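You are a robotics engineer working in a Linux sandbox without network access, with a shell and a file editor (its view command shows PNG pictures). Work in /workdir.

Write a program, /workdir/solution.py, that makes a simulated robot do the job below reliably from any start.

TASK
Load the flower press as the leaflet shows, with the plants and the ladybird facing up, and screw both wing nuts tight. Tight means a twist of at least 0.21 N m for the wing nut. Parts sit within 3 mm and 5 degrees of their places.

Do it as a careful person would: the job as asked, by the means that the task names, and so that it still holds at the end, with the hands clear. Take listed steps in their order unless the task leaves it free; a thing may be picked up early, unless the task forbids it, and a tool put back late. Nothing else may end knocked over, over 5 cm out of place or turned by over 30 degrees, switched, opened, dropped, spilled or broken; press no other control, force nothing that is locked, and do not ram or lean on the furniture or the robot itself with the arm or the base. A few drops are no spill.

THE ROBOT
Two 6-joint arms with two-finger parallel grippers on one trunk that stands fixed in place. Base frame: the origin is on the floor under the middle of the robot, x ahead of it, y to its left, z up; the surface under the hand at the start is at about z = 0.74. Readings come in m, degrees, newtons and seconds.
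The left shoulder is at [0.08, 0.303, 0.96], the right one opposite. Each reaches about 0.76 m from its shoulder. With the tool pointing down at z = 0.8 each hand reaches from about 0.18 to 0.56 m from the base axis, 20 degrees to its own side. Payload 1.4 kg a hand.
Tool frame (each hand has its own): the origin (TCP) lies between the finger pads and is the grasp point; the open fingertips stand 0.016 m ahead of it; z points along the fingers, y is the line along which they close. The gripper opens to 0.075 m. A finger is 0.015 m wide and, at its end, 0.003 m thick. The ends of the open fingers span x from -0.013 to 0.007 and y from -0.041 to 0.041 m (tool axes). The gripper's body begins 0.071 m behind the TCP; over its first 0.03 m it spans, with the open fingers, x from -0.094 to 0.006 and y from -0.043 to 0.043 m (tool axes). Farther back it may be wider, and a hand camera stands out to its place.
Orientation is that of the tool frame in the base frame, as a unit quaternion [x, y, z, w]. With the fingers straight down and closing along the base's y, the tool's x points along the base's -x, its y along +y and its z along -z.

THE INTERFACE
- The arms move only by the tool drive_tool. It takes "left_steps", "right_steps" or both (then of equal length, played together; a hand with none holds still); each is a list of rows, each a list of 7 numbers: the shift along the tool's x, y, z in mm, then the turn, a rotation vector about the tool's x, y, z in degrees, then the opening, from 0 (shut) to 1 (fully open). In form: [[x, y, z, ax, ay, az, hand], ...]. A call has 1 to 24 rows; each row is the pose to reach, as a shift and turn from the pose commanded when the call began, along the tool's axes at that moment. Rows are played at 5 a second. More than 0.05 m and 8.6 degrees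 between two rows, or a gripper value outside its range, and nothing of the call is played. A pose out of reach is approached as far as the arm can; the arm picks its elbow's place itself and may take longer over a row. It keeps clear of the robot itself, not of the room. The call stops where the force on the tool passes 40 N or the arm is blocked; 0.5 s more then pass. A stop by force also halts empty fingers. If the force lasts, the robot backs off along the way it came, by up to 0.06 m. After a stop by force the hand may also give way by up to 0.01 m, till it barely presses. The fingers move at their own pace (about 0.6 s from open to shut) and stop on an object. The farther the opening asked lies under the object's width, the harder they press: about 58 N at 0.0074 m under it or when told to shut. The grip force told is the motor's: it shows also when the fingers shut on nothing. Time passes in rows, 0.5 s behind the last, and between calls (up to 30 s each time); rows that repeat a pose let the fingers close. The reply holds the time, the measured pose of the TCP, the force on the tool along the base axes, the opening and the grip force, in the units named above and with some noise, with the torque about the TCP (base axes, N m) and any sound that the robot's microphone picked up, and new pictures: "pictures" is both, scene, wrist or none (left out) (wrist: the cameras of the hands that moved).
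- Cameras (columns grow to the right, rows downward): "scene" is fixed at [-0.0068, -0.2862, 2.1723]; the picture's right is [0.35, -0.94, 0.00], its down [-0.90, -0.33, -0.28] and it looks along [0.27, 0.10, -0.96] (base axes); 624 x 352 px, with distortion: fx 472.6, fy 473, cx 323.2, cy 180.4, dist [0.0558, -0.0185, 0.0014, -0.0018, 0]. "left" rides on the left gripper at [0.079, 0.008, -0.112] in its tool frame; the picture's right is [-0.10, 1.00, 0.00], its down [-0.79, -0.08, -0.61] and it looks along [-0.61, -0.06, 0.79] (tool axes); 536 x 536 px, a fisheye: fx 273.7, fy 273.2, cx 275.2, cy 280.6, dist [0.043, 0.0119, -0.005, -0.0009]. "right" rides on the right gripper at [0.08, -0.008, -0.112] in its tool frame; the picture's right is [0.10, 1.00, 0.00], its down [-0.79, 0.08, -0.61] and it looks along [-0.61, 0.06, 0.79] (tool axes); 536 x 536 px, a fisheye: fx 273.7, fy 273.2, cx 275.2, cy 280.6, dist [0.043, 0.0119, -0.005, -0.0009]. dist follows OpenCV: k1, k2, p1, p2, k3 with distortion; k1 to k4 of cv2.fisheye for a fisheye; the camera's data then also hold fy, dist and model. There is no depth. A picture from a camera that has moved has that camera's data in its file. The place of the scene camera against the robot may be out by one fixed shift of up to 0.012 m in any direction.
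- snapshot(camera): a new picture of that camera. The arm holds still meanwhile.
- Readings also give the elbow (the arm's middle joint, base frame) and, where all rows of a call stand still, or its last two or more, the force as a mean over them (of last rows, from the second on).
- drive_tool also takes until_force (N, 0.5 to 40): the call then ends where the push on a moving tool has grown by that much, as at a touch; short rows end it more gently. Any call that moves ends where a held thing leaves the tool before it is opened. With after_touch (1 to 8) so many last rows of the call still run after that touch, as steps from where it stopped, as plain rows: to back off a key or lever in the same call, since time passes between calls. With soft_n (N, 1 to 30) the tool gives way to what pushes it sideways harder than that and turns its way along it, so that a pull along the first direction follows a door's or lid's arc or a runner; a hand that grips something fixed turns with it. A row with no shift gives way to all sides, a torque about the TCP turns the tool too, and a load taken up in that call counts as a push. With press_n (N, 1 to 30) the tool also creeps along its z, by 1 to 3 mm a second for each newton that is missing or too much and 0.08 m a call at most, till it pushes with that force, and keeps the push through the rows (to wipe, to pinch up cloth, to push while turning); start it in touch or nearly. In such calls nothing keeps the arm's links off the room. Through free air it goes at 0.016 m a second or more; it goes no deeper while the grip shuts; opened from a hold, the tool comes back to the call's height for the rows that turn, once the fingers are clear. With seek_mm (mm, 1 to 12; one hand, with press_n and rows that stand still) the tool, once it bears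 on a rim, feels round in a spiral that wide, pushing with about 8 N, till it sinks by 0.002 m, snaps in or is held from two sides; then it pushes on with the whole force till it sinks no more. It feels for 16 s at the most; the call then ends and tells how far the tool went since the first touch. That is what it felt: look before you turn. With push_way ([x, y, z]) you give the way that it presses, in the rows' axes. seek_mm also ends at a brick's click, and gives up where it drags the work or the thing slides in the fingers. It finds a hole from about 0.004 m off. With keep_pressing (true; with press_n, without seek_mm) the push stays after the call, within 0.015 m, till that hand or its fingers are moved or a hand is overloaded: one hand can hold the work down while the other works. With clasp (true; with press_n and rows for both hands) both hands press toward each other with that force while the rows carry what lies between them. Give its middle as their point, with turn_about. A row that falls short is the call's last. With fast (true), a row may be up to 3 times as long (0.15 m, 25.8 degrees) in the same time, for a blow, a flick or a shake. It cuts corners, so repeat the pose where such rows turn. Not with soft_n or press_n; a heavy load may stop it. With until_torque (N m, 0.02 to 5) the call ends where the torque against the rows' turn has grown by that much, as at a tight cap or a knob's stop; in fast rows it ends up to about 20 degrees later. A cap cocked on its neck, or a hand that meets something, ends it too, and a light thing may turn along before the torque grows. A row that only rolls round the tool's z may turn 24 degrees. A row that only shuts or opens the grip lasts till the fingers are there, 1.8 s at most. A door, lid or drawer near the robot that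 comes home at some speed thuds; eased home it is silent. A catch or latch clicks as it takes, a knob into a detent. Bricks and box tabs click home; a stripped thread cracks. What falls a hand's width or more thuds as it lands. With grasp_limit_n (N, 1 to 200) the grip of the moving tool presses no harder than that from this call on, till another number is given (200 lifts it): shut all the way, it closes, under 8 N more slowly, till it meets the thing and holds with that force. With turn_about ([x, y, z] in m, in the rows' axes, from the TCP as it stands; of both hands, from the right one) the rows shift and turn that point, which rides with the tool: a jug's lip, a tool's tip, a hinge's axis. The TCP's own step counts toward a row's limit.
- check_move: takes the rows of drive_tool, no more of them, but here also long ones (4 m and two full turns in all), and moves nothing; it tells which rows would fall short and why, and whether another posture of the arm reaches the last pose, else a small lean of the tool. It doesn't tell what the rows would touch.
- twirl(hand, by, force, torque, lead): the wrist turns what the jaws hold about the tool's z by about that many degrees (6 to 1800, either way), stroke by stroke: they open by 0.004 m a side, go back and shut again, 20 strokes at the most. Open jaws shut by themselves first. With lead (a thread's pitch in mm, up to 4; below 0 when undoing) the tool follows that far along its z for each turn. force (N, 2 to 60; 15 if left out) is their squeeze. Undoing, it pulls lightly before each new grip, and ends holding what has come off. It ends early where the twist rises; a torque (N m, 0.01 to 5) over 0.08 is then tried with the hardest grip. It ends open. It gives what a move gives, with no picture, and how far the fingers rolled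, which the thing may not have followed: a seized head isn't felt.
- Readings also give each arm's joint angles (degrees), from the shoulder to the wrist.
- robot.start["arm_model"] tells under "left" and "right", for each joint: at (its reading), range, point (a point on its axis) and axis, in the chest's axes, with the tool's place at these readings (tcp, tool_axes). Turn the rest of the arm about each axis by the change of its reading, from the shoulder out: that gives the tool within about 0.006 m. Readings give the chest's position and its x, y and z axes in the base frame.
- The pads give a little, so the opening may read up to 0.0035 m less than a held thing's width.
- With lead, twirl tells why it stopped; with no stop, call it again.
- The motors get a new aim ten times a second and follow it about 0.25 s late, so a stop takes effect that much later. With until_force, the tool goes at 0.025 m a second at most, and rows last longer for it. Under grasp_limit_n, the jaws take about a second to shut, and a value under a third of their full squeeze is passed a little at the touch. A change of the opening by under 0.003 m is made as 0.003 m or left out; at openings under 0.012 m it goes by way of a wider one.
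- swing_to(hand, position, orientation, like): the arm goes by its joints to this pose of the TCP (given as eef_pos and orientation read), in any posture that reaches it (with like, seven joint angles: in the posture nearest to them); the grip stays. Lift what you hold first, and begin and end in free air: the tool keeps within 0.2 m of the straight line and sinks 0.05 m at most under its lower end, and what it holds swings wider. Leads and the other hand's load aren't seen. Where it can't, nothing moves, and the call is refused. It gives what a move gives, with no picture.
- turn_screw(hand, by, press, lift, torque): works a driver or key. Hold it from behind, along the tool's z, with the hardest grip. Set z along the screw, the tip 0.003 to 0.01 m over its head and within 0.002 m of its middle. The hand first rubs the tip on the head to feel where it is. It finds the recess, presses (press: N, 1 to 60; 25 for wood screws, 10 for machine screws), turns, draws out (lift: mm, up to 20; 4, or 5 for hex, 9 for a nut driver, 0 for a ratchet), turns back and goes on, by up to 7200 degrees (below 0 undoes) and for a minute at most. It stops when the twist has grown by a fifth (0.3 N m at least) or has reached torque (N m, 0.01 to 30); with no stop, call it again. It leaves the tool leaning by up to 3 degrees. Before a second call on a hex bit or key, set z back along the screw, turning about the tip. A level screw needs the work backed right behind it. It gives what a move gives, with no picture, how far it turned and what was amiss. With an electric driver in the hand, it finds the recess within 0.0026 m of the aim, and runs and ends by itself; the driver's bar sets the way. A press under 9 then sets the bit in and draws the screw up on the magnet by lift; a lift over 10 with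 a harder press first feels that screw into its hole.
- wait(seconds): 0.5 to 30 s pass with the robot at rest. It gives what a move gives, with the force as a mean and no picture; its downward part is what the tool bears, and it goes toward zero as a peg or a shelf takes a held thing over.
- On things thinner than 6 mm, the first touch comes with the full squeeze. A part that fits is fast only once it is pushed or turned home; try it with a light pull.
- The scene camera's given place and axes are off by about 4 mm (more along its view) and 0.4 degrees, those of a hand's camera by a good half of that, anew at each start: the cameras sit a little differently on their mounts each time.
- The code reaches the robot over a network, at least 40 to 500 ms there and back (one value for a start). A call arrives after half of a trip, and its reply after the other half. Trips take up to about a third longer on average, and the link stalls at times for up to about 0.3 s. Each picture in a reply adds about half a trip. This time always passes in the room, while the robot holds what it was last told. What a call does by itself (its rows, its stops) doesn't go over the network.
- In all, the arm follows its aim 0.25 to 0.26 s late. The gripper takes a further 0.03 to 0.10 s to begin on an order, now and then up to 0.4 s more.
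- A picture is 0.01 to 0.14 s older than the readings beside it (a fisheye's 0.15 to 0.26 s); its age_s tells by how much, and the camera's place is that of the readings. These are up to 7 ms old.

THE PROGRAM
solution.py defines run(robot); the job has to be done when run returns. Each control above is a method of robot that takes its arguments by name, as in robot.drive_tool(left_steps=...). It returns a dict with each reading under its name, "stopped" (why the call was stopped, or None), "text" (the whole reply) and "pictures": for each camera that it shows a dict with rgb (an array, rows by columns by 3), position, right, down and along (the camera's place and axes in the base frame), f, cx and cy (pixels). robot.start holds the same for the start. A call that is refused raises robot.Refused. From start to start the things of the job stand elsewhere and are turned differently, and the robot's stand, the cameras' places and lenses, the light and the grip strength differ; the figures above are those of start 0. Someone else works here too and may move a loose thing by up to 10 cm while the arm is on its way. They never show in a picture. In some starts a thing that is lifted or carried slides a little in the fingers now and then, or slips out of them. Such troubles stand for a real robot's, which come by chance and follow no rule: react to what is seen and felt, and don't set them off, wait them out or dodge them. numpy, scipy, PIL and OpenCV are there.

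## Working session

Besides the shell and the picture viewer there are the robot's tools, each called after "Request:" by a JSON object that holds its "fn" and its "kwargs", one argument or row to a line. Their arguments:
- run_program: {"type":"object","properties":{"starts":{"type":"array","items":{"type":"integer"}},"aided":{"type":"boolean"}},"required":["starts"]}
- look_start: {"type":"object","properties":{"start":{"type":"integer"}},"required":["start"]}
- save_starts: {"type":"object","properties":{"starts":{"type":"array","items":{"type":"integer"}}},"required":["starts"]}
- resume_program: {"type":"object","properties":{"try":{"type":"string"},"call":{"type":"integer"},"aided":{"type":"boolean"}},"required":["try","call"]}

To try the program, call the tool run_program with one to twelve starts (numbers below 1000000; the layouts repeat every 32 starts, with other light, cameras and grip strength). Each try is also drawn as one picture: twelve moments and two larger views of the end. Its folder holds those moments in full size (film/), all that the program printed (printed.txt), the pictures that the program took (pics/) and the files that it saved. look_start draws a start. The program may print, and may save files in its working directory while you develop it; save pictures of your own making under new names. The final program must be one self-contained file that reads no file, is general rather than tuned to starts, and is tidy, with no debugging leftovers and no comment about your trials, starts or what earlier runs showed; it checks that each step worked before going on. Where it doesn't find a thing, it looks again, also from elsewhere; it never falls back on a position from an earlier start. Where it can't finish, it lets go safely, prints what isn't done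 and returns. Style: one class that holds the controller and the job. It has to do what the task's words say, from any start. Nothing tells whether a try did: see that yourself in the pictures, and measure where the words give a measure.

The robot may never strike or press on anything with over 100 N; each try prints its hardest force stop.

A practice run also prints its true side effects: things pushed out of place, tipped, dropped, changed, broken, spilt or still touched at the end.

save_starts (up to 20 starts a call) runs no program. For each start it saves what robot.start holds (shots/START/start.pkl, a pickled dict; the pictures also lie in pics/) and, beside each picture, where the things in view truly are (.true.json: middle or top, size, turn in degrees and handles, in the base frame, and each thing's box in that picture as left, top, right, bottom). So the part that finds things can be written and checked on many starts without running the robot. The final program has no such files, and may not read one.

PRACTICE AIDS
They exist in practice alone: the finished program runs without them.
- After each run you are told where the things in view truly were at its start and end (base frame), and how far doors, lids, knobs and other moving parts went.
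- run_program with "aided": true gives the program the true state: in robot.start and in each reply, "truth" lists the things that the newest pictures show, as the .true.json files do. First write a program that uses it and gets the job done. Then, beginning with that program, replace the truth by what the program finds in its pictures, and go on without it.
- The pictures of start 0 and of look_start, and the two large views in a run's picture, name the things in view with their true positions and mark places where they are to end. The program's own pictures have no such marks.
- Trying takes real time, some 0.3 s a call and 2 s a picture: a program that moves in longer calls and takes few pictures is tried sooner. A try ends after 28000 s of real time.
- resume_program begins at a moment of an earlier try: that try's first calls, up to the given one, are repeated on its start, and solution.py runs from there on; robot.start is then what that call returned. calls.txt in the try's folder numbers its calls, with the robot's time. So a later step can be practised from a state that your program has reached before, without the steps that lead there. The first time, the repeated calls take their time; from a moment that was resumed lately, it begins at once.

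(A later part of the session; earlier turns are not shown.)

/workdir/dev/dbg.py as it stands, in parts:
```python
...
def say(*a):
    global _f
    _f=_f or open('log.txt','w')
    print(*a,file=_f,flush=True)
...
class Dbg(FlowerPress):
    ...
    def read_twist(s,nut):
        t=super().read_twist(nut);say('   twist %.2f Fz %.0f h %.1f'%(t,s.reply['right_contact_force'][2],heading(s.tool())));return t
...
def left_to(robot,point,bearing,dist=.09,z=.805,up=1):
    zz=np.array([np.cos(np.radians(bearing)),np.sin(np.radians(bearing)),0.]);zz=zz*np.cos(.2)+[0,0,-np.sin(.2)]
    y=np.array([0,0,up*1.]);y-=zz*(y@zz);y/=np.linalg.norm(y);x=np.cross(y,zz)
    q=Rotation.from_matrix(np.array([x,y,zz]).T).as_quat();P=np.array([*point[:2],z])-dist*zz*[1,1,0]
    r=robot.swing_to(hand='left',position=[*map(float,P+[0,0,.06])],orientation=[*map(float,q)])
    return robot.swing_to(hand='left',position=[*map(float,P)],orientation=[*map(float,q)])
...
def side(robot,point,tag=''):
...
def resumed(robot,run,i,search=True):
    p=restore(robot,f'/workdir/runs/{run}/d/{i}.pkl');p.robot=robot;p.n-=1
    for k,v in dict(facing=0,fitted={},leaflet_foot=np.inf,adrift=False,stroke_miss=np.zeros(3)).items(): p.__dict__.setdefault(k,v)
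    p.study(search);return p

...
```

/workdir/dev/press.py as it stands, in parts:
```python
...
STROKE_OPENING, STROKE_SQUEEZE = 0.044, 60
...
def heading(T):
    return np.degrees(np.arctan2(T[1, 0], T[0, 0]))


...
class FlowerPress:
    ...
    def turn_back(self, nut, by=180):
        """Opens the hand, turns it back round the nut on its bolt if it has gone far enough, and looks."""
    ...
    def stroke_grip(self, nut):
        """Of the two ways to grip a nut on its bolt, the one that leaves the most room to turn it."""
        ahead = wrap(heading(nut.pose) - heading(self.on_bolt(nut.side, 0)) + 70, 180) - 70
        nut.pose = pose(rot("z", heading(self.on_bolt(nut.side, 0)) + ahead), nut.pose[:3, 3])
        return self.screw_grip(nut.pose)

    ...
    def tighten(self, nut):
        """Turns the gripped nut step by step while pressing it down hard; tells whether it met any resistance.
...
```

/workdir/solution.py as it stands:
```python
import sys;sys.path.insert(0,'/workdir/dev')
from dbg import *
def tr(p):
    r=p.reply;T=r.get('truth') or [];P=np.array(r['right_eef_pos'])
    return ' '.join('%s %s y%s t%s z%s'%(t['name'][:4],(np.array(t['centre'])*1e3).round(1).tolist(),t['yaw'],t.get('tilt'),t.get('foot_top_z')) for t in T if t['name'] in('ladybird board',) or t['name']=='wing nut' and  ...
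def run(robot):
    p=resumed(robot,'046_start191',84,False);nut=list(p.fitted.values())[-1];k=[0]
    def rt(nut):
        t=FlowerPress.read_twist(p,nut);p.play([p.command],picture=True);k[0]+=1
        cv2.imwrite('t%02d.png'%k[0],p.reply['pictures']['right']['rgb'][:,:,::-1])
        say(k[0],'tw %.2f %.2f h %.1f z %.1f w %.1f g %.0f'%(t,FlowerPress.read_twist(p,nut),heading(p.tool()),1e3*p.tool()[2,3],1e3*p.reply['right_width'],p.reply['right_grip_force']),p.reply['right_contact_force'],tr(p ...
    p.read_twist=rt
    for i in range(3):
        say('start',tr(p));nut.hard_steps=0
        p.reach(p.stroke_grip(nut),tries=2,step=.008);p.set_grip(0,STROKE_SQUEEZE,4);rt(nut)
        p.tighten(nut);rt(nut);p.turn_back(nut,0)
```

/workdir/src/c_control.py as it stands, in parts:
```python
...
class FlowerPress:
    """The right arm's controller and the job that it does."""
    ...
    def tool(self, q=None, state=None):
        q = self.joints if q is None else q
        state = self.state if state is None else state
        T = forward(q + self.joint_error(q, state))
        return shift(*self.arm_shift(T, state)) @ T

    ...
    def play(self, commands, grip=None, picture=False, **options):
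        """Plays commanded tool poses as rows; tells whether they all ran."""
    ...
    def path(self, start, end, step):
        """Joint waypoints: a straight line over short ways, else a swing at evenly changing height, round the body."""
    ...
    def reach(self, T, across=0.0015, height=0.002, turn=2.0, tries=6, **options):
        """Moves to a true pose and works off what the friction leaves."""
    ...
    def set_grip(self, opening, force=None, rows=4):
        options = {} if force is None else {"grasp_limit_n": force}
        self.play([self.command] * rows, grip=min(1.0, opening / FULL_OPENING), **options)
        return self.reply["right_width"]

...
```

```bash
cd /workdir && cat dev/build.py dev/wrapper.py && cat dev/u7.py && sed -n 1,200p dev/dbg.py
```

```text
import glob,sys
src=''.join(open(f).read() for f in sorted(glob.glob('/workdir/src/[a-z]_*.py')))
open('/workdir/dev/press.py','w').write(src)
if 'final' in sys.argv: open('/workdir/solution.py','w').write(src)
import sys;sys.path.insert(0,'/workdir/dev')
from dbg import *
def run(robot): whole(robot,nuts=(3,))
import re,glob,sys,pickle;sys.path.insert(0,'/workdir/dev')
from dbg import *
def tr(f,line):
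    d=pickle.load(open(f[:-7]+'d/%s.pkl'%line.split()[1],'rb'));r=d['reply'];T=r.get('truth') or []
    b=[t for t in T if t['name']=='flower press base'];n=[t for t in T if t['name']=='wing nut' and t['centre'][2]>.78]
    return r,b,n
for f in sorted(glob.glob(f'runs/{sys.argv[1]}*/log.txt')):
    L=open(f).read().split('\n');last=''
    for i,l in enumerate(L):
        if l.startswith('PIC'): last=l
        if l.startswith('> tighten'):
            tw=[];j=i+1
            while not L[j].startswith('< tighten'):
                m=re.match(r'   twist (\S+) Fz (\S+) h (\S+)',L[j]);j+=1
                if m: tw.append(list(map(float,m.groups())))
            r,b,n=tr(f,last);P=np.array(r['right_eef_pos']);ex=''
            for x in [x for x in L[j:] if x.startswith('PIC')][:3]:
                r2,b2,n2=tr(f,x);n,n2=([t for t in N if np.linalg.norm(P-t['centre'])<.05] for N in(n,n2))
                if b and b2 and n and n2:
                    db=wrap(b2[0]['yaw']-b[0]['yaw']);ex='press %.0f nut %.0f shift %.0f'%(db,wrap(n2[0]['yaw']-n[0]['yaw']-db),1e3*np.linalg.norm(np.subtract(n2[0]['centre'],n[0]['centre'])));break
            print(f[14:-8],' '.join('%.0f'%(100*t[0]) for t in tw),'| F %.0f turn %.0f'%(tw[-1][1],wrap(tw[-1][2]-tw[0][2])) if tw else '',ex,'END' if any(x.startswith('< run_down') for x in L[j:j+3]) else '','c',l.split()[2],'pic',last.split()[1])
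import sys,pickle,os;sys.path.insert(0,'/workdir/dev')
from press import *
import press
np.set_printoptions(precision=2,suppress=True,linewidth=190,floatmode='fixed',sign=' ')
_f=None
def say(*a):
    global _f
    _f=_f or open('log.txt','w')
    print(*a,file=_f,flush=True)
def show(T): return '(%.1f %.1f %.1f | h%.2f rx%.2f ry%.2f)'%(*(T[:3,3]*1e3),heading(T),np.degrees(np.arcsin(T[2,1])),-np.degrees(np.arcsin(T[2,0])))
def shown(T): return '(%.1f %.1f %.1f | h%.1f tilt %.1f roll %.1f)'%(*(T[:3,3]*1e3),heading(T),tilt(T),np.degrees(np.arcsin(T[2,0])))
def draw(view,rgb,fits,scale=2):
    im=cv2.resize(np.asarray(rgb)[:,:,::-1],None,fx=scale,fy=scale,interpolation=cv2.INTER_CUBIC).copy()
    cs,_=cv2.findContours(cv2.resize(view.hidden,None,fx=scale,fy=scale,interpolation=0),cv2.RETR_LIST,1);cv2.drawContours(im,cs,-1,(255,0,255),1)
    for f in fits:
        for u,g,s in zip(project(view,transform(f.pose,f.edges[:,:3])),f.good,f.seen):
            if s: cv2.circle(im,tuple(np.round((u+.5)*scale-.5).astype(int)),1,(0,255,0) if g else (0,0,255),-1)
    return im
TRACE={'pick_nut','put_nut_down','load_sheet','carry_sheet','sits_on_press','pick_sheet','thread_sheet','start_nut','has_caught','seat_nut','tighten','run_down','return_to_nut','move_press','put_away','turn_nut','resume_command','fasten','read_facing','check_press','survey'}
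class Dbg(FlowerPress):
    n=0;calls=0;verbose=False
    def take_reply(s,r):
        super().take_reply(r);s.calls+=1
        snd=[l for l in r['text'].split('\n') if 'sound' in l or 'heard' in l]+[l[55:] for l in r['text'].split('\n') if 'out of reach' in l]
        if s.verbose or r['stopped'] or snd: say('  call',s.calls,'t',r['time'],'tool',show(s.tool()@pose(DOWN)),'w',r['right_width'],'F',r['right_contact_force'],r['right_ft_torque'][2],(r['stopped'] or '')[:70],snd or '')
    def take_view(s):
        pre={k:v for k,v in s.__dict__.items() if k not in('robot','view')}
        os.makedirs('d',exist_ok=True);s.n+=1
        r=dict(s.reply);pic=dict(r['pictures']['right']);pic['rgb']=cv2.imencode('.webp',np.asarray(pic['rgb']),[cv2.IMWRITE_WEBP_QUALITY,101])[1].ravel();r['pictures']={'right':pic};pre['reply']=r
        pickle.dump(pre,open(f'd/{s.n}.pkl','wb'))
        for b in s.slabs+list(s.fitted.values()): b.fit=None
        super().take_view()
    def inhand(s,n):
        T=s.mount()@n.in_camera;q=transform(T,[0,0,WING_GRIP])*1e3;return 'hand %.1f %.1f s%.0f'%(q[0],q[2],swing_of(T))
    def gap_to_bolt(s,nut):
        d=super().gap_to_bolt(nut);say('   GAP',s.n,'%.1f'%(1e3*d),s.inhand(nut),*true_nuts(s.reply));return d
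    def pick_sheet(s,sheet,grip):
        say('   pick',sheet.kind,show(s.slab_pose(sheet)),'flat' if sheet.flat else 'ASLANT','along %.0f lean %.0f'%(1e3*grip[0,3],np.degrees(np.arcsin(grip[2,0]))));return super().pick_sheet(sheet,grip)
    def slide_sheet(s,sheet,push):
        say('   slide',sheet.kind,show(s.slab_pose(sheet)),'flat' if sheet.flat else 'ASLANT','by',1e3*(push.end-push.start)[:2,3],push.opening,push.press);return super().slide_sheet(sheet,push)
    drops=()
    def travel(s,T,*a,**k):
        key=(len(s.stack),len(s.fitted))
        if s.held is not None and key in s.drops and np.linalg.norm((T-s.tool())[:2,3])>.1:
            s.drops.remove(key);q=s.joints;u=s.rng.uniform(.1,1.25);U=s.tool(q+u*(s.joints_for(T)-q));U[2,3]=TABLE+.085
            if s.margin(U)>1:
                super().travel(U);s.set_grip(s.reply['right_width']+.006);s.set_grip(0);say('   DROP',key,'%.2f'%u,show(U));return False
        return super().travel(T,*a,**k)
    def gauge_nut(s,nut):
        a=s.inhand(nut);super().gauge_nut(nut);say('   GAUGE',s.n,a,'->',s.inhand(nut))
    def lower_onto(s,T,*a,**k):
        super().lower_onto(T,*a,**k);say('   low lean %.0f miss %.1f %.1f %.1f'%(np.degrees(np.arcsin(T[2,0])),*1e3*(s.tool()-T)[:3,3]),s.inhand(s.held) if s.held is not None and s.held.kind=='nut' else '')
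    def read_twist(s,nut):
        t=super().read_twist(nut);say('   twist %.2f Fz %.0f h %.1f'%(t,s.reply['right_contact_force'][2],heading(s.tool())));return t
    def study(s,search):
        super().study(search)
        L=s.slabs+[n for n in s.nuts if search and n.seen]+([s.held] if s.held is not None else [])+list(s.fitted.values())
        fits=[b.fit for b in L if getattr(b,'fit',None) is not None]
        fits+=[f.sheet for f in fits if hasattr(f,'sheet')]
        cv2.imwrite(f'd/{s.n}.jpg',draw(s.view,s.reply['pictures']['right']['rgb'],fits),[1,80])
        ex=''
        if s.base is not None:
            B=s.slab_pose(s.base);ex='B %.0f %.0f %.0f'%(*B[:2,3]*1e3,heading(B))
            for n in [s.held]+list(s.fitted.values()):
                if n is not None and n.kind=='nut' and n.seen and hasattr(n,'side'):
                    W=s.camera()@n.fit.pose;d=(W[:3,3]-s.on_bolt(n.side,0)[:3,3])*1e3
                    if np.linalg.norm(W[:3,3]-s.tool()[:3,3])<.06: ex+=' n-b %.1f %.1f %.1f tilt %.0f'%(*d,tilt(W))+(' miss %.1f %.1f %.1f'%tuple(1e3*(s.tool()[:3,3]-s.nut_grip(n.pose,0 if n.pose[:2,1]@s.tool()[:2,0]<0 else 180,SCREW_LEAN)[:3,3])) if n is not s.held else '')
        say('PIC',s.n,'c',s.calls,'t%.0f'%s.reply['time'],' '.join('%s:%s%s'%(b.kind[:4],str(b.seen)[0],'(%.2f,%.0f)'%(b.fit.score,getattr(b.fit,'surprise',100*getattr(b.fit,'match',-.01))) if getattr(b,'fit',None) is not None else '') for b in L if b.seen is not None or b is s.base),ex,*true_nuts(s.reply))
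    def __getattribute__(s,n):
        f=object.__getattribute__(s,n)
        if n in TRACE:
            def g(*a,**k):
                n in('turn_nut','seat_nut','put_nut_down','sits_on_press','has_caught','pick_sheet','thread_sheet') or say('>',n,s.calls,*[shown(x.pose) if n=='pick_nut' and x is a[0] else getattr(x,'kind',x if isinstance(x,(str,int,float)) else '') for x in a]);r=f(*a,**k)
                say('<',n,s.calls,r if not isinstance(r,SimpleNamespace) else {k:(show(v) if isinstance(v,np.ndarray) and v.shape==(4,4) else v) for k,v in r.__dict__.items()});return r
            return g
        return f
    def report(s):
        for b in s.nuts: say('    nut',shown(b.pose),b.sure,b.misses)
        for b in s.slabs: say('   ',b.kind,show(s.slab_pose(b)))
        say('   off',s.state[OFFSET],'sag',s.state[SAG],'play',s.state[PLAY],'\n   mount',s.state[MOUNT]*[57.3,57.3,57.3,1e3,1e3,1e3],'+-',np.sqrt(np.diag(s.covariance))[MOUNT]*[57.3,57.3,57.3,1e3,1e3,1e3],'shift',s.state[SHIFT]*1e3,'yield %.1f'%s.state[YIELD],'lag',s.lag[0],s.lag[1])
def flat(x,y,z,yaw,pitch=0,roll=0): return pose(rot('z',yaw)@rot('y',pitch)@rot('x',roll)@DOWN,(x,y,z))
def unpack(path):
    d=pickle.load(open(path,'rb'));pic=(d['reply'].get('pictures') or {}).get('right')
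    if pic is not None and pic['rgb'].ndim<3: pic['rgb']=cv2.imdecode(pic['rgb'],1)
    return d
def load(run,i,cls=FlowerPress,study=True,search=False):
    p=cls.__new__(cls);p.__dict__.update(unpack(f'/workdir/runs/{run}/d/{i}.pkl'))
    if study: FlowerPress.study(p,search)
    return p
def plan(p,T,z,size,pitch):
    xs,ys=(np.arange(-s/2,s/2,pitch) for s in size)
    P=transform(T,np.dstack([*np.meshgrid(xs,-ys),np.full((len(ys),len(xs)),z)]))
    return sample(np.ascontiguousarray(p.reply['pictures']['right']['rgb'][:,:,::-1]),project(p.view,transform(inverse(p.view.camera),P)),cv2.INTER_CUBIC)
def restore(robot,path):
    p=Dbg(robot) if 'right' in (robot.start.get('pictures') or {}) else Dbg.__new__(Dbg)
    p.__dict__.update(unpack(path));p.robot=robot
    return p
def dump(p,name='end.pkl'):
    pickle.dump({k:v for k,v in p.__dict__.items() if k not in('robot','view')},open(name,'wb'))
def left_to(robot,point,bearing,dist=.09,z=.805,up=1):
    zz=np.array([np.cos(np.radians(bearing)),np.sin(np.radians(bearing)),0.]);zz=zz*np.cos(.2)+[0,0,-np.sin(.2)]
    y=np.array([0,0,up*1.]);y-=zz*(y@zz);y/=np.linalg.norm(y);x=np.cross(y,zz)
    q=Rotation.from_matrix(np.array([x,y,zz]).T).as_quat();P=np.array([*point[:2],z])-dist*zz*[1,1,0]
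    r=robot.swing_to(hand='left',position=[*map(float,P+[0,0,.06])],orientation=[*map(float,q)])
    return robot.swing_to(hand='left',position=[*map(float,P)],orientation=[*map(float,q)])
_k=[0]
def side(robot,point,tag=''):
    pic=robot.snapshot(camera='left')['pictures']['left'];_k[0]+=1
    C=pose(np.array([pic['right'],pic['down'],pic['along']]).T,pic['position'])
    v=SimpleNamespace(focal=np.array([pic['f'],pic['fy']]),centre=np.array([pic['cx'],pic['cy']]),dist=np.array(pic['dist']))
    d=np.array(point)-C[:3,3];d[2]=0;d/=np.linalg.norm(d);r=np.cross(d,[0,0,1])
    a,b=np.meshgrid(np.arange(-180,180)*2e-4,np.arange(180,-180,-1)*2e-4)
    P=np.array(point)+a[...,None]*r+b[...,None]*[0,0,1]
    im=sample(np.ascontiguousarray(pic['rgb'][:,:,::-1]),project(v,transform(inverse(C),P)),cv2.INTER_CUBIC)
    cv2.putText(im,'%d %s'%(_k[0],tag),(4,16),0,.5,(0,255,255),1);cv2.imwrite('side%02d.png'%_k[0],im);cv2.imwrite('sidefull.png',pic['rgb'][:,:,::-1])
def true_nuts(reply,base=[None]):
    L=reply.get('truth') or []
    for t in L:
        if t['name']=='flower press base': base[0]=t
    out=[]
    if base[0] is None: return out
    b=base[0];B=pose(rot('z',b['yaw']),(*b['centre'][:2],TABLE))
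    for t in L:
        if t['name']=='wing nut':
            c=np.array(t['centre']);bolts=transform(B,[(-HOLE_X,0,BOLT_TOP),(HOLE_X,0,BOLT_TOP)]);k=np.linalg.norm(bolts-c,axis=1).argmin()
            if np.linalg.norm(bolts[k]-c)<.06 and t['foot_top_z'][0]>.7775: out.append('TRUE dxy %s foot %.0f top %.0f yaw %s tilt %s b%s'%((c-bolts[k])[:2]*1e3,1e3*(t['foot_top_z'][0]-.785),1e3*(t['foot_top_z'][1]-.785),t['yaw'],t.get('tilt'),b["yaw"]))
    return out
def loads(p):
    q=p.joints;c=backward(p.command);r=p.reply;T=forward(q)
    def fn(x):
        U=forward(x);return np.r_[U[:3,3],Rotation.from_matrix(U[:3,:3]@T[:3,:3].T).as_rotvec()]
    J=jacobian(fn,q,1e-4)[1]*57.2958
    F=r.get('right_mean force') or r['right_contact_force']
    return '     d %s tau %s F %s M %s'%(c-q if c is not None else None,-J.T@np.r_[F,r['right_ft_torque']],np.array(F),np.array(r['right_ft_torque']))
def resumed(robot,run,i,search=True):
    p=restore(robot,f'/workdir/runs/{run}/d/{i}.pkl');p.robot=robot;p.n-=1
    for k,v in dict(facing=0,fitted={},leaflet_foot=np.inf,adrift=False,stroke_miss=np.zeros(3)).items(): p.__dict__.setdefault(k,v)
    p.study(search);return p

def whole(robot,sheets=(),nuts=()):
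    import traceback,time,json
    p=Dbg(robot);t0=time.time();layout=-1
    P=np.array([t['centre'][:2] for t in robot.start.get('truth') or [] if t['name'] in('flower press base','daisy blotter','fern blotter','ladybird board')])
    if len(P): layout=int(np.argmin([np.linalg.norm(P[:,None]-np.array(L),axis=2).min(1).sum() for L in json.load(open('/workdir/dev/layouts.json'))]))
    say('cwd',os.getcwd(),'layout',layout);p.rng=np.random.default_rng(int(np.asarray(robot.start['pictures']['right']['rgb']).sum()))
    if layout in sheets:
        p.drops=[(k,0) for k in range(5)];Dbg.read_facing=lambda s:(_ for _ in ()).throw(RuntimeError('sheets only'))
    if layout in nuts: p.drops=[(5,0),(5,0),(5,1),(5,1)]
    try: p.run()
    except Exception:
        say(traceback.format_exc());print(traceback.format_exc()[-400:])
    p.report();dump(p);print(len(p.stack),p.calls,p.n,'%.0f s'%(time.time()-t0))
```

```bash
cd /workdir && sed -n 1,90p src/a_geometry.py && grep -n "def nut_grip" -A14 src/f_nuts.py && python dev/u7.py 046
```

```text
"""Loads the flower press with the right hand and screws its two wing nuts tight.

The hand's camera finds every part. Its pictures also calibrate the arm, whose readings are
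several degrees off, and every step is checked in a new picture before the next one begins.
Lengths are in metres, angles in degrees, poses are 4 x 4 matrices in the base frame.
"""
import itertools
from functools import partial
from types import SimpleNamespace

import cv2
import numpy as np
from scipy.spatial.transform import Rotation

# The parts. A slab's frame lies in the middle of its underside, with x through both holes.
TABLE = 0.74
LENGTH, WIDTH = 0.165, 0.054
HOLE_X, HOLE_RADIUS = 0.068, 0.00375
HOLES = np.array([(-HOLE_X, 0, 0), (HOLE_X, 0, 0)])
BOLT_RADIUS, BOLT_TOP, STACK_FOOT = 0.003, 0.045, 0.014
REST_HEIGHT = 0.012
THICKNESS = {"base": 0.012, "daisy": 0.003, "fern": 0.003, "card": 0.004, "ladybird": 0.009}
LEAFLET = ("daisy", "card", "fern", "card", "ladybird")
NAMES = {"base": "press", "daisy": "daisy blotter", "fern": "fern blotter", "card": "corrugated card",
         "ladybird": "ladybird board"}
# Points of the table to look at: x, y, distance, turn of the hand, lean of the hand.
SURVEY = ((0.40, -0.30, 0.32, 0, 0), (0.44, -0.50, 0.30, -30, 10), (0.52, -0.30, 0.32, 0, 20),
          (0.46, -0.08, 0.30, 30, 10), (0.36, -0.28, 0.30, 70, 0), (0.36, -0.32, 0.30, -70, 0))
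# Colours as (log R/G, log B/G) against the grey table.
COLOUR = {"base": (0.29, -0.354), "daisy": (-0.18, 0.14), "fern": (0.285, 0.04),
          "card": (0.215, -0.245), "ladybird": (0.158, -0.295)}
COLOUR_SPREAD = 0.17
# The round leaves printed on the ladybird board, with the ladybird's head toward -x.
LEAVES, LEAF_RADIUS = [(-0.04827 + 0.01986 * k, -0.0141 * (-1) ** k) for k in range(6)], 0.0056
# A wing nut's frame lies under its hub, with x along the wings. WING is one wing's outline in x and z.
HUB_RADIUS, HUB_HEIGHT, WING_SPAN, WING_GRIP = 0.0067, 0.0082, 0.032, 0.013
WING = np.array([(6.1, 0.9), (9.8, 2.5), (16.25, 10.8), (15.85, 15.5), (14.35, 17.6), (11.3, 17.8), (9.1, 16.7),
                 (5.5, 8.3)]) / 1000
NUT_PARTS = [np.array([(HUB_RADIUS * np.cos(a), HUB_RADIUS * np.sin(a), z)
                       for a in np.arange(16) * np.pi / 8 for z in (0, HUB_HEIGHT)]),
             *(np.array([(side * x, y, z) for x, z in WING for y in (-0.00117, 0.00117)]) for side in (-1, 1))]
NUT_POINTS, NUT_MIDDLE = np.concatenate(NUT_PARTS), np.array([0, 0, 0.009])

# The right arm.
ARM_FOOT = np.array([0.06, -0.3, 0.96])
ARM_LENGTH = 0.5162
WRIST_TO_TCP = np.array([0.044, 0.0, 0.1663])
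JOINT_LOW = np.array([-148.0, -88.0, 20.0, -88.0, 2.0, -118.0])
JOINT_HIGH = np.array([173.0, 118.0, 175.0, 88.0, 178.0, 118.0])
FLANGE = np.array([[0.0, 0, 1], [0, 1, 0], [-1, 0, 0]])
DOWN = np.diag([-1.0, 1, -1])
FULL_OPENING = 0.075
FINGERTIP = 0.016
TIP_CORNERS = np.array([(-0.013, 0, FINGERTIP), (0.005, 0, FINGERTIP)])
SHEET_OPENING, SHEET_SQUEEZE = 0.067, 15
NUT_OPENING, NUT_SQUEEZE = 0.046, 30
STROKE_OPENING, STROKE_SQUEEZE = 0.044, 60
# Pressing down on a nut keeps the press from turning with it: forces in N, the twist asked for in N m.
LIGHT_PRESS, RUN_PRESS, TIGHT_PRESS, TIGHT = 4, 18, 29, 0.21
# The least that the wrist's own friction adds to a twist, and over how many steps a tight nut must bear it.
WRIST_FRICTION, HARD_STEPS = 0.08, 7
# A nut that rests on the board seems, by its shadow, to lie this much lower.
GAUGE_SINK = 0.0008
# Leaning by this much puts the wrist right over a nut, so that the arm stays still while the hand turns.
SCREW_LEAN = -15
# The joints' stiffness in N m per degree.
STIFFNESS = np.array([1.4, 1.4, 1.4, 0.7, 0.175, 0.175])


# ---------------------------------------------------------------- poses and kinematics

def rot(axis, angle):
    c, s = np.cos(np.radians(angle)), np.sin(np.radians(angle))
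    if axis == "x":
        return np.array([[1, 0, 0], [0, c, -s], [0, s, c]])
    if axis == "y":
        return np.array([[c, 0, s], [0, 1, 0], [-s, 0, c]])
    return np.array([[c, -s, 0], [s, c, 0], [0, 0, 1]])


def pose(rotation=None, position=(0, 0, 0)):
    T = np.eye(4)
    if rotation is not None:
        T[:3, :3] = rotation
    T[:3, 3] = position
    return T


def shift(x=0.0, y=0.0, z=0.0):
    return pose(None, (x, y, z))
97:    def nut_grip(T, flip, lean):
98-        """The tool pose that pinches the wing tips of a nut at T, leaning about the line between them.
99-
100-        For a lying nut the fingertips' lower corner stands on the table, with the wing amid what lies over it.
101-        """
102-        R = rot("z", heading(T) + 90 + flip) @ rot("y", lean) @ DOWN
103-        point = transform(T, [0, 0, WING_GRIP])
104-        if tilt(T) < 20:
105-            return pose(R, point - R @ [-0.0055, 0, FINGERTIP - 0.008])
106-        floor = transform(T, NUT_POINTS)[:, 2].min()
107-        height = max(point[2] - floor - abs(T[2, 0]) * WING_SPAN / 2, 0.0015)
108-        low, high = sorted(TIP_CORNERS @ R.T, key=lambda corner: corner[2])
109-        end, slope = (high - low) * [1, 1, 0], np.tan(np.radians(max(abs(lean), 1)))
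110-        width = np.linalg.norm(end)
111-        return pose(R, [*point[:2], floor] - end * (min(height / slope, width) - height * slope) / 2 / width - low)
163 22 21 29 29 27 36 31 37 42 39 38 39 | F 27 turn -32 press -3 nut -25 shift 3 END c 269 pic 54
163 22 21 23 29 37 36 38 34 38 42 | F 27 turn -26 press -1 nut -25 shift 2 END c 527 pic 93
164 29 35 37 36 42 36 44 | F 30 turn -17 press -1 nut -15 shift 2 END c 282 pic 56
164 28 35 33 41 40 46 | F 29 turn -14 press 1 nut -12 shift 3 END c 456 pic 83
191 15 15 11 15 17 18 26 24 25 7 6 6 | F 29 turn -34 press 0 nut -32 shift 1  c 447 pic 84
191 25 33 25 38 37 7 10 8 | F 30 turn -22 press -2 nut -14 shift 1  c 470 pic 86
191 24 38 9 6 10 7 6 | F 29 turn -19 press -1 nut -15 shift 3  c 489 pic 88
191 40 40 29 14 9 10 9 | F 28 turn -20 press -2 nut -12 shift 1  c 513 pic 92
191 39 44 | F 28 turn -3 press -1 nut -1 shift 1 END c 535 pic 96
191 24 29 32 33 36 35 36 11 6 5 | F 28 turn -28 press -1 nut -23 shift 0  c 701 pic 120
191 37 35 7 9 6 5 10 | F 28 turn -20 press -1 nut -17 shift 1  c 730 pic 125
191 39 42 | F 28 turn -3 press -2 nut 0 shift 1 END c 753 pic 129
216 26 31 34 38 40 42 40 37 | F 29 turn -21 press -1 nut -18 shift 3 END c 333 pic 68
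216 22 30 30 33 35 39 36 42 | F 28 turn -20 press -1 nut -17 shift 1 END c 491 pic 95
218 22 19 24 27 30 35 31 35 14 11 14 | F 29 turn -31 press -1 nut -25 shift 2  c 270 pic 54
218 28 34 12 13 8 15 14 | F 27 turn -19 press -1 nut -12 shift 0  c 291 pic 56
218 33 34 9 6 14 11 8 | F 28 turn -19 press -1 nut -13 shift 0  c 308 pic 58
218 36 34 | F 28 turn -3 press -1 nut -1 shift 6 END c 331 pic 62
218 23 24 25 28 29 35 26 20 8 14 11 | F 28 turn -30 press 0 nut -15 shift 6  c 507 pic 90
218 32 39 24 21 3 13 21 16 14 10 | F 29 turn -28 press 0 nut -13 shift 10  c 548 pic 96
218 38 35 19 -2 5 14 2 | F 27 turn -20 press -2 nut 56 shift 10  c 566 pic 98
218 6 10 7 9 11 13 17 | F 29 turn -17 press -1 nut -20 shift 1  c 604 pic 105
218 22 32 30 | F 27 turn -5 press 1 nut -2 shift 1 END c 638 pic 111
221 16 17 21 21 27 30 28 32 37 32 35 35 39 | F 28 turn -35 press -1 nut -31 shift 4 END c 308 pic 58
221 21 22 22 25 28 35 34 40 35 35 39 32 | F 30 turn -32 press -2 nut -26 shift 4 END c 519 pic 92
222 21 23 27 30 32 37 41 36 40 39 39 | F 28 turn -29 press 0 nut -22 shift 2 END c 275 pic 59
222 19 21 23 30 29 32 34 40 41 36 41 | F 30 turn -29 press -2 nut -23 shift 2 END c 434 pic 85
224 29 31 33 35 37 35 40 42 | F 29 turn -20 press -3 nut -14 shift 0 END c 318 pic 67
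224 22 33 37 39 38 36 40 32 | F 28 turn -20 press 1 nut -14 shift 4 END c 461 pic 89
225 23 26 28 26 30 31 30 29 13 14 12 | F 26 turn -30 press -1 nut -15 shift 4  c 339 pic 77
225 27 34 35 31 | F 27 turn -9 press 0 nut -2 shift 3 END c 361 pic 79
225 26 32 32 34 37 30 23 2 16 12 | F 27 turn -28 press -1 nut -18 shift 4  c 558 pic 110
225 29 32 34 | F 29 turn -6 press -2 nut -4 shift 2 END c 577 pic 112
236 22 29 30 31 29 33 36 31 | F 28 turn -20 press 0 nut -15 shift 1 END c 291 pic 60
236 23 25 28 32 34 33 13 8 16 | F 28 turn -24 press 0 nut -16 shift 1  c 453 pic 87
236 25 33 33 41 12 6 10 | F 25 turn -18 press 0 nut -7 shift 4  c 473 pic 89
236 21 31 33 | F 28 turn -5 press 1 nut 0 shift 3 END c 488 pic 91
240 28 31 31 32 32 36 41 40 | F 30 turn -20 press -1 nut -15 shift 3 END c 304 pic 66
240 33 34 36 36 37 40 37 | F 27 turn -18 press -1 nut -16 shift 1 END c 538 pic 102
248 20 24 25 23 31 34 33 35 36 36 39 | F 28 turn -29 press 0 nut -27 shift 2 END c 347 pic 70
248 28 31 36 31 35 38 39 41 | F 26 turn -20 press -1 nut -17 shift 1 END c 487 pic 92
```

```bash
cd /workdir && cat solution.py; ls runs | tail -3; cat runs/047*/log.txt | cut -c1-230 | head -80
```

```text
import sys;sys.path.insert(0,'/workdir/dev')
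from dbg import *
def tr(p):
    r=p.reply;T=r.get('truth') or [];P=np.array(r['right_eef_pos'])
    return ' '.join('%s %s y%s t%s z%s'%(t['name'][:4],(np.array(t['centre'])*1e3).round(1).tolist(),t['yaw'],t.get('tilt'),t.get('foot_top_z')) for t in T if t['name'] in('ladybird board',) or t['name']=='wing nut' and np.linalg.norm(P-t['centre'])<.05)
def run(robot):
    p=resumed(robot,'046_start191',84,False);nut=list(p.fitted.values())[-1];k=[0]
    def rt(nut):
        t=FlowerPress.read_twist(p,nut);p.play([p.command],picture=True);k[0]+=1
        cv2.imwrite('t%02d.png'%k[0],p.reply['pictures']['right']['rgb'][:,:,::-1])
        say(k[0],'tw %.2f %.2f h %.1f z %.1f w %.1f g %.0f'%(t,FlowerPress.read_twist(p,nut),heading(p.tool()),1e3*p.tool()[2,3],1e3*p.reply['right_width'],p.reply['right_grip_force']),p.reply['right_contact_force'],tr(p));return t
    p.read_twist=rt
    for i in range(3):
        say('start',tr(p));nut.hard_steps=0
        p.reach(p.stroke_grip(nut),tries=2,step=.008);p.set_grip(0,STROKE_SQUEEZE,4);rt(nut)
        p.tighten(nut);rt(nut);p.turn_back(nut,0)
046_start240
046_start248
047_start191
PIC 83 c 443 t1136 base:T(0.97,3) nut:T(0.96,73) B 563 -299 -176 n-b 0.2 0.4 -7.4 tilt 1 miss -3.8 -0.4 -0.0
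start lady [560.0, -297.0, 772.0] y5.0 t0 z[0.768, 0.777] wing [492.0, -302.0, 786.0] y-157.0 t0 z[0.777, 0.795]
1 tw 0.05 0.01 h -65.3 z 798.9 w 31.7 g 52 [-1.5, 0.0, -0.4] lady [559.0, -297.0, 772.0] y5.0 t0 z[0.768, 0.777] wing [491.0, -302.0, 786.0] y-157.0 t0 z[0.777, 0.795]
> tighten 448 nut
2 tw 0.11 0.10 h -66.3 z 789.3 w 31.5 g 52 [2.0, 0.7, 26.8] lady [559.0, -297.0, 772.0] y5.0 t0 z[0.768, 0.777] wing [491.0, -302.0, 786.0] y-158.0 t0 z[0.777, 0.795]
3 tw 0.15 0.13 h -69.3 z 786.8 w 31.5 g 52 [2.0, 0.7, 28.0] lady [559.0, -297.0, 772.0] y5.0 t0 z[0.768, 0.777] wing [491.0, -302.0, 786.0] y-161.0 t0 z[0.777, 0.795]
4 tw 0.13 0.09 h -72.1 z 788.4 w 31.5 g 52 [2.1, 0.1, 26.1] lady [559.0, -297.0, 772.0] y5.0 t0 z[0.768, 0.777] wing [491.0, -302.0, 786.0] y-164.0 t0 z[0.777, 0.795]
5 tw 0.17 0.14 h -75.3 z 786.6 w 31.5 g 52 [2.9, -0.1, 28.9] lady [559.0, -297.0, 772.0] y5.0 t0 z[0.768, 0.777] wing [491.0, -302.0, 786.0] y-167.0 t0 z[0.777, 0.795]
6 tw 0.20 0.18 h -78.1 z 784.4 w 31.5 g 52 [2.0, 1.0, 28.9] lady [559.0, -297.0, 772.0] y5.0 t0 z[0.768, 0.777] wing [491.0, -302.0, 786.0] y-169.0 t0 z[0.777, 0.795]
7 tw 0.18 0.14 h -80.9 z 784.6 w 31.5 g 52 [-0.6, 1.2, 27.1] lady [559.0, -298.0, 772.0] y5.0 t0 z[0.768, 0.777] wing [490.0, -302.0, 786.0] y-172.0 t0 z[0.777, 0.795]
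8 tw 0.24 0.18 h -84.0 z 784.7 w 31.5 g 52 [2.6, 0.6, 29.0] lady [558.0, -298.0, 772.0] y5.0 t0 z[0.768, 0.777] wing [490.0, -302.0, 786.0] y-175.0 t0 z[0.777, 0.795]
9 tw 0.25 0.18 h -86.9 z 784.1 w 31.5 g 52 [1.9, 0.0, 29.0] lady [558.0, -298.0, 772.0] y4.0 t0 z[0.768, 0.777] wing [490.0, -302.0, 786.0] y-177.0 t0 z[0.777, 0.795]
10 tw 0.28 0.25 h -89.6 z 783.6 w 31.5 g 52 [3.2, 1.2, 29.2] lady [558.0, -298.0, 772.0] y4.0 t0 z[0.768, 0.777] wing [490.0, -302.0, 786.0] y-180.0 t0 z[0.777, 0.795]
11 tw 0.30 0.24 h -92.6 z 783.8 w 31.5 g 52 [1.3, 1.4, 26.9] lady [558.0, -298.0, 772.0] y4.0 t0 z[0.768, 0.777] wing [490.0, -302.0, 786.0] y177.0 t0 z[0.777, 0.795]
12 tw 0.30 0.27 h -95.7 z 783.3 w 31.5 g 52 [1.1, 0.5, 28.5] lady [558.0, -298.0, 772.0] y4.0 t0 z[0.768, 0.777] wing [490.0, -302.0, 786.0] y175.0 t0 z[0.777, 0.795]
13 tw 0.08 0.09 h -99.8 z 783.0 w 31.5 g 52 [1.8, 0.5, 30.8] lady [558.0, -298.0, 772.0] y4.0 t0 z[0.767, 0.777] wing [490.0, -302.0, 786.0] y171.0 t0 z[0.777, 0.795]
14 tw 0.12 0.08 h -102.5 z 782.9 w 31.5 g 52 [2.5, 0.6, 30.7] lady [558.0, -298.0, 772.0] y4.0 t0 z[0.767, 0.777] wing [490.0, -302.0, 786.0] y168.0 t0 z[0.777, 0.795]
15 tw 0.08 0.09 h -105.5 z 783.3 w 31.5 g 52 [0.5, 1.3, 27.1] lady [558.0, -299.0, 772.0] y4.0 t0 z[0.767, 0.777] wing [490.0, -302.0, 786.0] y165.0 t0 z[0.777, 0.795]
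< tighten 478 True
16 tw -0.04 -0.07 h -104.6 z 798.2 w 31.5 g 52 [-0.8, 0.7, -2.4] lady [558.0, -299.0, 772.0] y4.0 t0 z[0.768, 0.777] wing [490.0, -302.0, 786.0] y166.0 t0 z[0.777, 0.795]
```

```bash
cd /workdir && grep -n "def follow" -B2 -A62 src/c_control.py; grep -n "def play" -A40 src/c_control.py; grep -n "def set_grip" -A14 src/c_control.py
```

```text
155-        return -force * np.degrees(slope) / STIFFNESS
156-
157:    def follow(self, waypoints, rest=3, learn=True, press=0.0, **options):
158-        """Drives through joint waypoints, each joint's command leading it by what friction and pressing take."""
159-        steps = np.diff([self.joints, *waypoints], axis=0)
160-        lean, commands, last = np.zeros(6), [], self.command
161-        for q, step, force in zip(waypoints, steps, np.broadcast_to(press, len(steps))):
162-            lean = np.clip(lean + step / 0.08, -1, 1)
163-            aim = q + self.lag.mean(0) + lean * (self.lag[1] - self.lag[0]) / 2 + (force and self.pressing(q, force))
164-            aim = np.clip(aim, JOINT_LOW - [0, 0, 4, 0, 0, 0], JOINT_HIGH)
165-            gap = untwist(inverse(last) @ forward(aim))
166-            longest_turn = 20 if options.get("fast") else 8.5
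167-            parts = int(max(np.linalg.norm(gap[3:]) / 0.045, np.degrees(np.linalg.norm(gap[:3])) / longest_turn)) + 1
168-            commands += [last @ twist(gap * k / parts) for k in range(1, parts + 1)]
169-            last = commands[-1]
170-        done = self.play(commands + [last] * rest, **options)
171-        if done and learn and rest >= 3 and not np.any(press):
172-            for j in np.flatnonzero((abs(lean) == 1) & (abs(steps[-3:].sum(0)) > 0.4)):
173-                way = int(lean[j] > 0)
174-                self.lag[way, j] += 0.25 * np.clip(aim[j] - self.joints[j] - self.lag[way, j], -0.8, 0.8)
175-        return done
176-
177-    def move(self, *targets, step=0.025, **options):
178-        """Moves the tool through true poses, or as far toward each as it can, step metres a row."""
179-        waypoints = [self.joints]
180-        for T in targets:
181-            back = untwist(inverse(T) @ self.tool(waypoints[-1]))
182-            goals = (self.joints_for(T @ twist(share * back)) for share in np.arange(0, 1, 0.05))
183-            q = next((q for q in goals if joint_margin(q) >= 0), waypoints[-1])
184-            waypoints += self.path(waypoints[-1], q, step)
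185-        return self.follow(waypoints[1:], **options)
186-
187-    def best_step(self, misfit):
188-        """The step of the fewest joints that removes a misfit of the tool's pose, and that misfit's size.
189-
190-        Joints stick and then jump, so each one that moves brings an error of its own.
191-        """
192-        error, J = jacobian(lambda q: misfit(self.tool(q)), self.joints, 1e-3)
193-        best, cost = np.zeros(6), np.inf
194-        for chosen in itertools.product((False, True), repeat=6):
195-            A = J * chosen
196-            step = -np.linalg.solve(A.T @ A + 0.02 * np.eye(6), A.T @ error)
197-            expected = ((error + A @ step) ** 2).sum() + ((A * STEP_SCATTER) ** 2).sum() * 0.3 + 0.02 * step @ step
198-            if any(chosen) and expected < cost and joint_margin(self.joints + step) > 0:
199-                best, cost = step, expected
200-        return best, np.linalg.norm(error)
201-
202-    def settle(self, misfit, tries=8):
203-        """Nudges the joints until misfit, a vector in units of its tolerances, is under 1."""
204-        urge = np.zeros(6)
205-        for _ in range(tries):
206-            step, size = self.best_step(misfit)
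207-            if size < 1:
208-                return True
209-            before = self.joints
210-            urge = np.where(urge * step > 0, urge, 0)
211-            self.follow([self.joints + step + urge], learn=False)
212-            stuck = (step != 0) & (abs(self.joints - before) < 0.3 * abs(step))
213-            urge = np.where(stuck, urge + 0.2 * np.sign(step), 0)
214-        return np.linalg.norm(misfit(self.tool())) < 1
215-
216-    def reach(self, T, across=0.0015, height=0.002, turn=2.0, tries=6, **options):
217-        """Moves to a true pose and works off what the friction leaves."""
218-        def misfit(tool):
219-            error = untwist(inverse(T) @ tool)
108:    def play(self, commands, grip=None, picture=False, **options):
109-        """Plays commanded tool poses as rows; tells whether they all ran."""
110-        grips = np.broadcast_to(self.grip if grip is None else grip, len(commands))
111-        self.grip = float(grips[-1])
112-        for first in range(0, len(commands), 24):
113-            part = commands[first:first + 24]
114-            steps = [untwist(inverse(self.command) @ T) for T in part]
115-            rows = [[*map(float, 1000 * step[3:]), *map(float, np.degrees(step[:3])), float(opening)]
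116-                    for step, opening in zip(steps, grips[first:])]
117-            wanted = picture and first + 24 >= len(commands)
118-            self.take_reply(self.robot.drive_tool(right_steps=rows, pictures="wrist" if wanted else "none", **options))
119-            self.command = part[-1]
120-            if self.reply["stopped"] or "right hand out of reach" in self.reply["text"]:
121-                self.command, self.adrift = forward(self.joints), True
122-                return False
123-        return True
124-
125-    def resume_command(self):
126-        """After a stop the commanded pose is known only roughly: names it anew, in free air."""
127-        T = self.command @ shift(z=-0.005)
128-        try:
129-            self.take_reply(self.robot.swing_to(hand="right", position=T[:3, 3].tolist(),
130-                                                orientation=Rotation.from_matrix(T[:3, :3]).as_quat().tolist()))
131-        except self.robot.Refused:
132-            return
133-        self.command, self.adrift = T, bool(self.reply["stopped"])
134-
135-    def path(self, start, end, step):
136-        """Joint waypoints: a straight line over short ways, else a swing at evenly changing height, round the body."""
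137-        a, b = forward(start)[:3, 3], forward(end)[:3, 3]
138-        distance = np.linalg.norm(b - a)
139-        count = int(np.ceil(max(distance / step, abs(end - start).max() / min(5.0, 400 * step), 1)))
140-        waypoints, room = [], min(0.02, body_gap(forward(start)), body_gap(forward(end)))
141-        for share in np.arange(1, count) / count:
142-            q = start + share * (end - start)
143-            T = forward(q)
144-            axes = slice(0, 3) if distance < 0.15 else slice(2, 3)
145-            T[axes, 3] = (a + share * (b - a))[axes]
146-            while body_gap(T) < room - 0.002:
147-                T[0, 3] += 0.002
148-            straight = backward(T)
238:    def set_grip(self, opening, force=None, rows=4):
239-        options = {} if force is None else {"grasp_limit_n": force}
240-        self.play([self.command] * rows, grip=min(1.0, opening / FULL_OPENING), **options)
241-        return self.reply["right_width"]
242-
243-    # ------------------------------------------------------------ finding slabs
244-
245-    def slab_pose(self, slab, state=None):
246-        x, y, angle = (self.state if state is None else state)[slab.slot:slab.slot + 3]
247-        return pose(rot("z", angle) @ slab.lean, (x, y, slab.height))
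248-
249-    def place_slab(self, slab, T, sigma=0.01, turn=6.0):
250-        """Takes a slab to lie at about T, forgetting what was known of it."""
251-        if not any(other is slab for other in self.slabs):
252-            used = [other.slot for other in self.slabs]
```

```bash
cd /workdir && cat > solution.py <<'EOF'
import sys;sys.path.insert(0,'/workdir/dev')
from dbg import *
import traceback
def tr(p):
    r=p.reply;T=r.get('truth') or [];P=np.array(r['right_eef_pos'])
    return ' '.join('%s %s y%s t%s z%s'%(t['name'][:4],(np.array(t['centre'])*1e3).round(1).tolist(),t['yaw'],t.get('tilt'),t.get('foot_top_z')) for t in T if t['name'] in('ladybird board',) or t['name']=='wing nut' and np.linalg.norm(P-t['centre'])<.05)
k=[0];PT=(.491,-.302,.79)
def rt(p,nut):
    t=FlowerPress.read_twist(p,nut);p.play([p.command],picture=True);k[0]+=1
    cv2.imwrite('t%02d.png'%k[0],p.reply['pictures']['right']['rgb'][:,:,::-1])
    side(p.robot,PT,'%.2f'%t)
    say(k[0],'tw %.2f %.2f h %.1f z %.1f w %.1f g %.0f'%(t,FlowerPress.read_twist(p,nut),heading(p.tool()),1e3*p.tool()[2,3],1e3*p.reply['right_width'],p.reply['right_grip_force']),p.reply['right_contact_force'],tr(p));return t
Dbg.read_twist=rt
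def run(robot):
  try:
    p=resumed(robot,'046_start191',84,False);nut=list(p.fitted.values())[-1]
    for b,d in((-50,.09),(-55,.11),(-55,.14),(-55,.18)):
        try: r=left_to(robot,PT,b,d,.815);say('left',b,d,r['left_eef_pos'],r['stopped']);break
        except robot.Refused as e: say(str(e)[:200])
    for i in range(2):
        say('start',tr(p));nut.hard_steps=0
        p.reach(p.stroke_grip(nut),tries=2,step=.008);p.set_grip(0,STROKE_SQUEEZE,4);rt(p,nut)
        p.tighten(nut);rt(p,nut);p.turn_back(nut,0)
  except Exception: say(traceback.format_exc())
EOF
```

```text
(no output)
```

Request:
{"fn": "resume_program", "kwargs": {
  "try": "046_start191",
  "call": 443,
  "aided": true
}}

```text
start 191: the program ran to its end; ended at 1229 s after 90 calls; force stops 0; side effects: dino rib tipped; dino rib was pushed out of place; picture: runs/048_start191/film.png
truly, at the start (base frame, m): flower press base middle [0.574, -0.288, 0.762], turned -178.0 degrees; daisy blotter middle [0.599, -0.022, 0.753], turned -65.0 degrees; corrugated card middle [0.542, -0.523, 0.754], turned -85.0 degrees; fern blotter middle [0.632, -0.515, 0.753], turned -85.0 degrees; corrugated card middle [0.517, -0.06, 0.754], turned -65.0 degrees; ladybird board middle [0.68, 0.017, 0.756], turned -65.0 degrees; wing nut middle [0.42, -0.139, 0.747], turned 179.0 degrees; wing nut middle [0.566, -0.379, 0.747], turned -77.0 degrees; stubby screwdriver middle [0.383, 0.271, 0.792], turned 86.0 degrees; cross screw middle [0.383, 0.37, 0.752], turned 90.0 degrees; cross screw middle [0.383, 0.33, 0.752], turned 110.0 degrees; fittings stand middle [0.383, 0.379, 0.758], turned -90.0 degrees; name plate middle [0.383, 0.475, 0.762], turned -90.0 degrees; dinosaur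 stand middle [0.514, 0.42, 0.748], turned -90.0 degrees; tail spike piece middle [0.482, 0.185, 0.768], turned 0.0 degrees; orange rib middle [0.528, 0.185, 0.793], turned 0.0 degrees
truly, at the end (base frame, m): flower press base middle [0.558, -0.299, 0.762], turned -176.0 degrees; daisy blotter middle [0.559, -0.299, 0.755], turned 4.0 degrees; corrugated card middle [0.559, -0.3, 0.759], turned 4.0 degrees; fern blotter middle [0.559, -0.3, 0.762], turned 4.0 degrees; corrugated card middle [0.559, -0.3, 0.766], turned -176.0 degrees; ladybird board middle [0.559, -0.3, 0.772], turned 4.0 degrees; wing nut middle [0.42, -0.139, 0.747], turned 179.0 degrees; wing nut middle [0.491, -0.304, 0.786], turned 154.0 degrees; drying rest middle [0.586, -0.519, 0.746], turned -85.0 degrees; drying rest middle [0.589, -0.026, 0.746], turned -65.0 degrees; orange rib middle [0.557, 0.057, 0.742], turned -42.0 degrees; flower press leaflet middle [0.87, -0.359, 0.873], turned -88.0 degrees; tail spike piece middle [0.482, 0.185, 0.768], turned 0.0 degrees; slotted stand middle [0.528, 0.185, 0.747], turned -90.0 degrees; short leg frame middle [0.574, 0.185, 0.786], turned 0.0 degrees
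```

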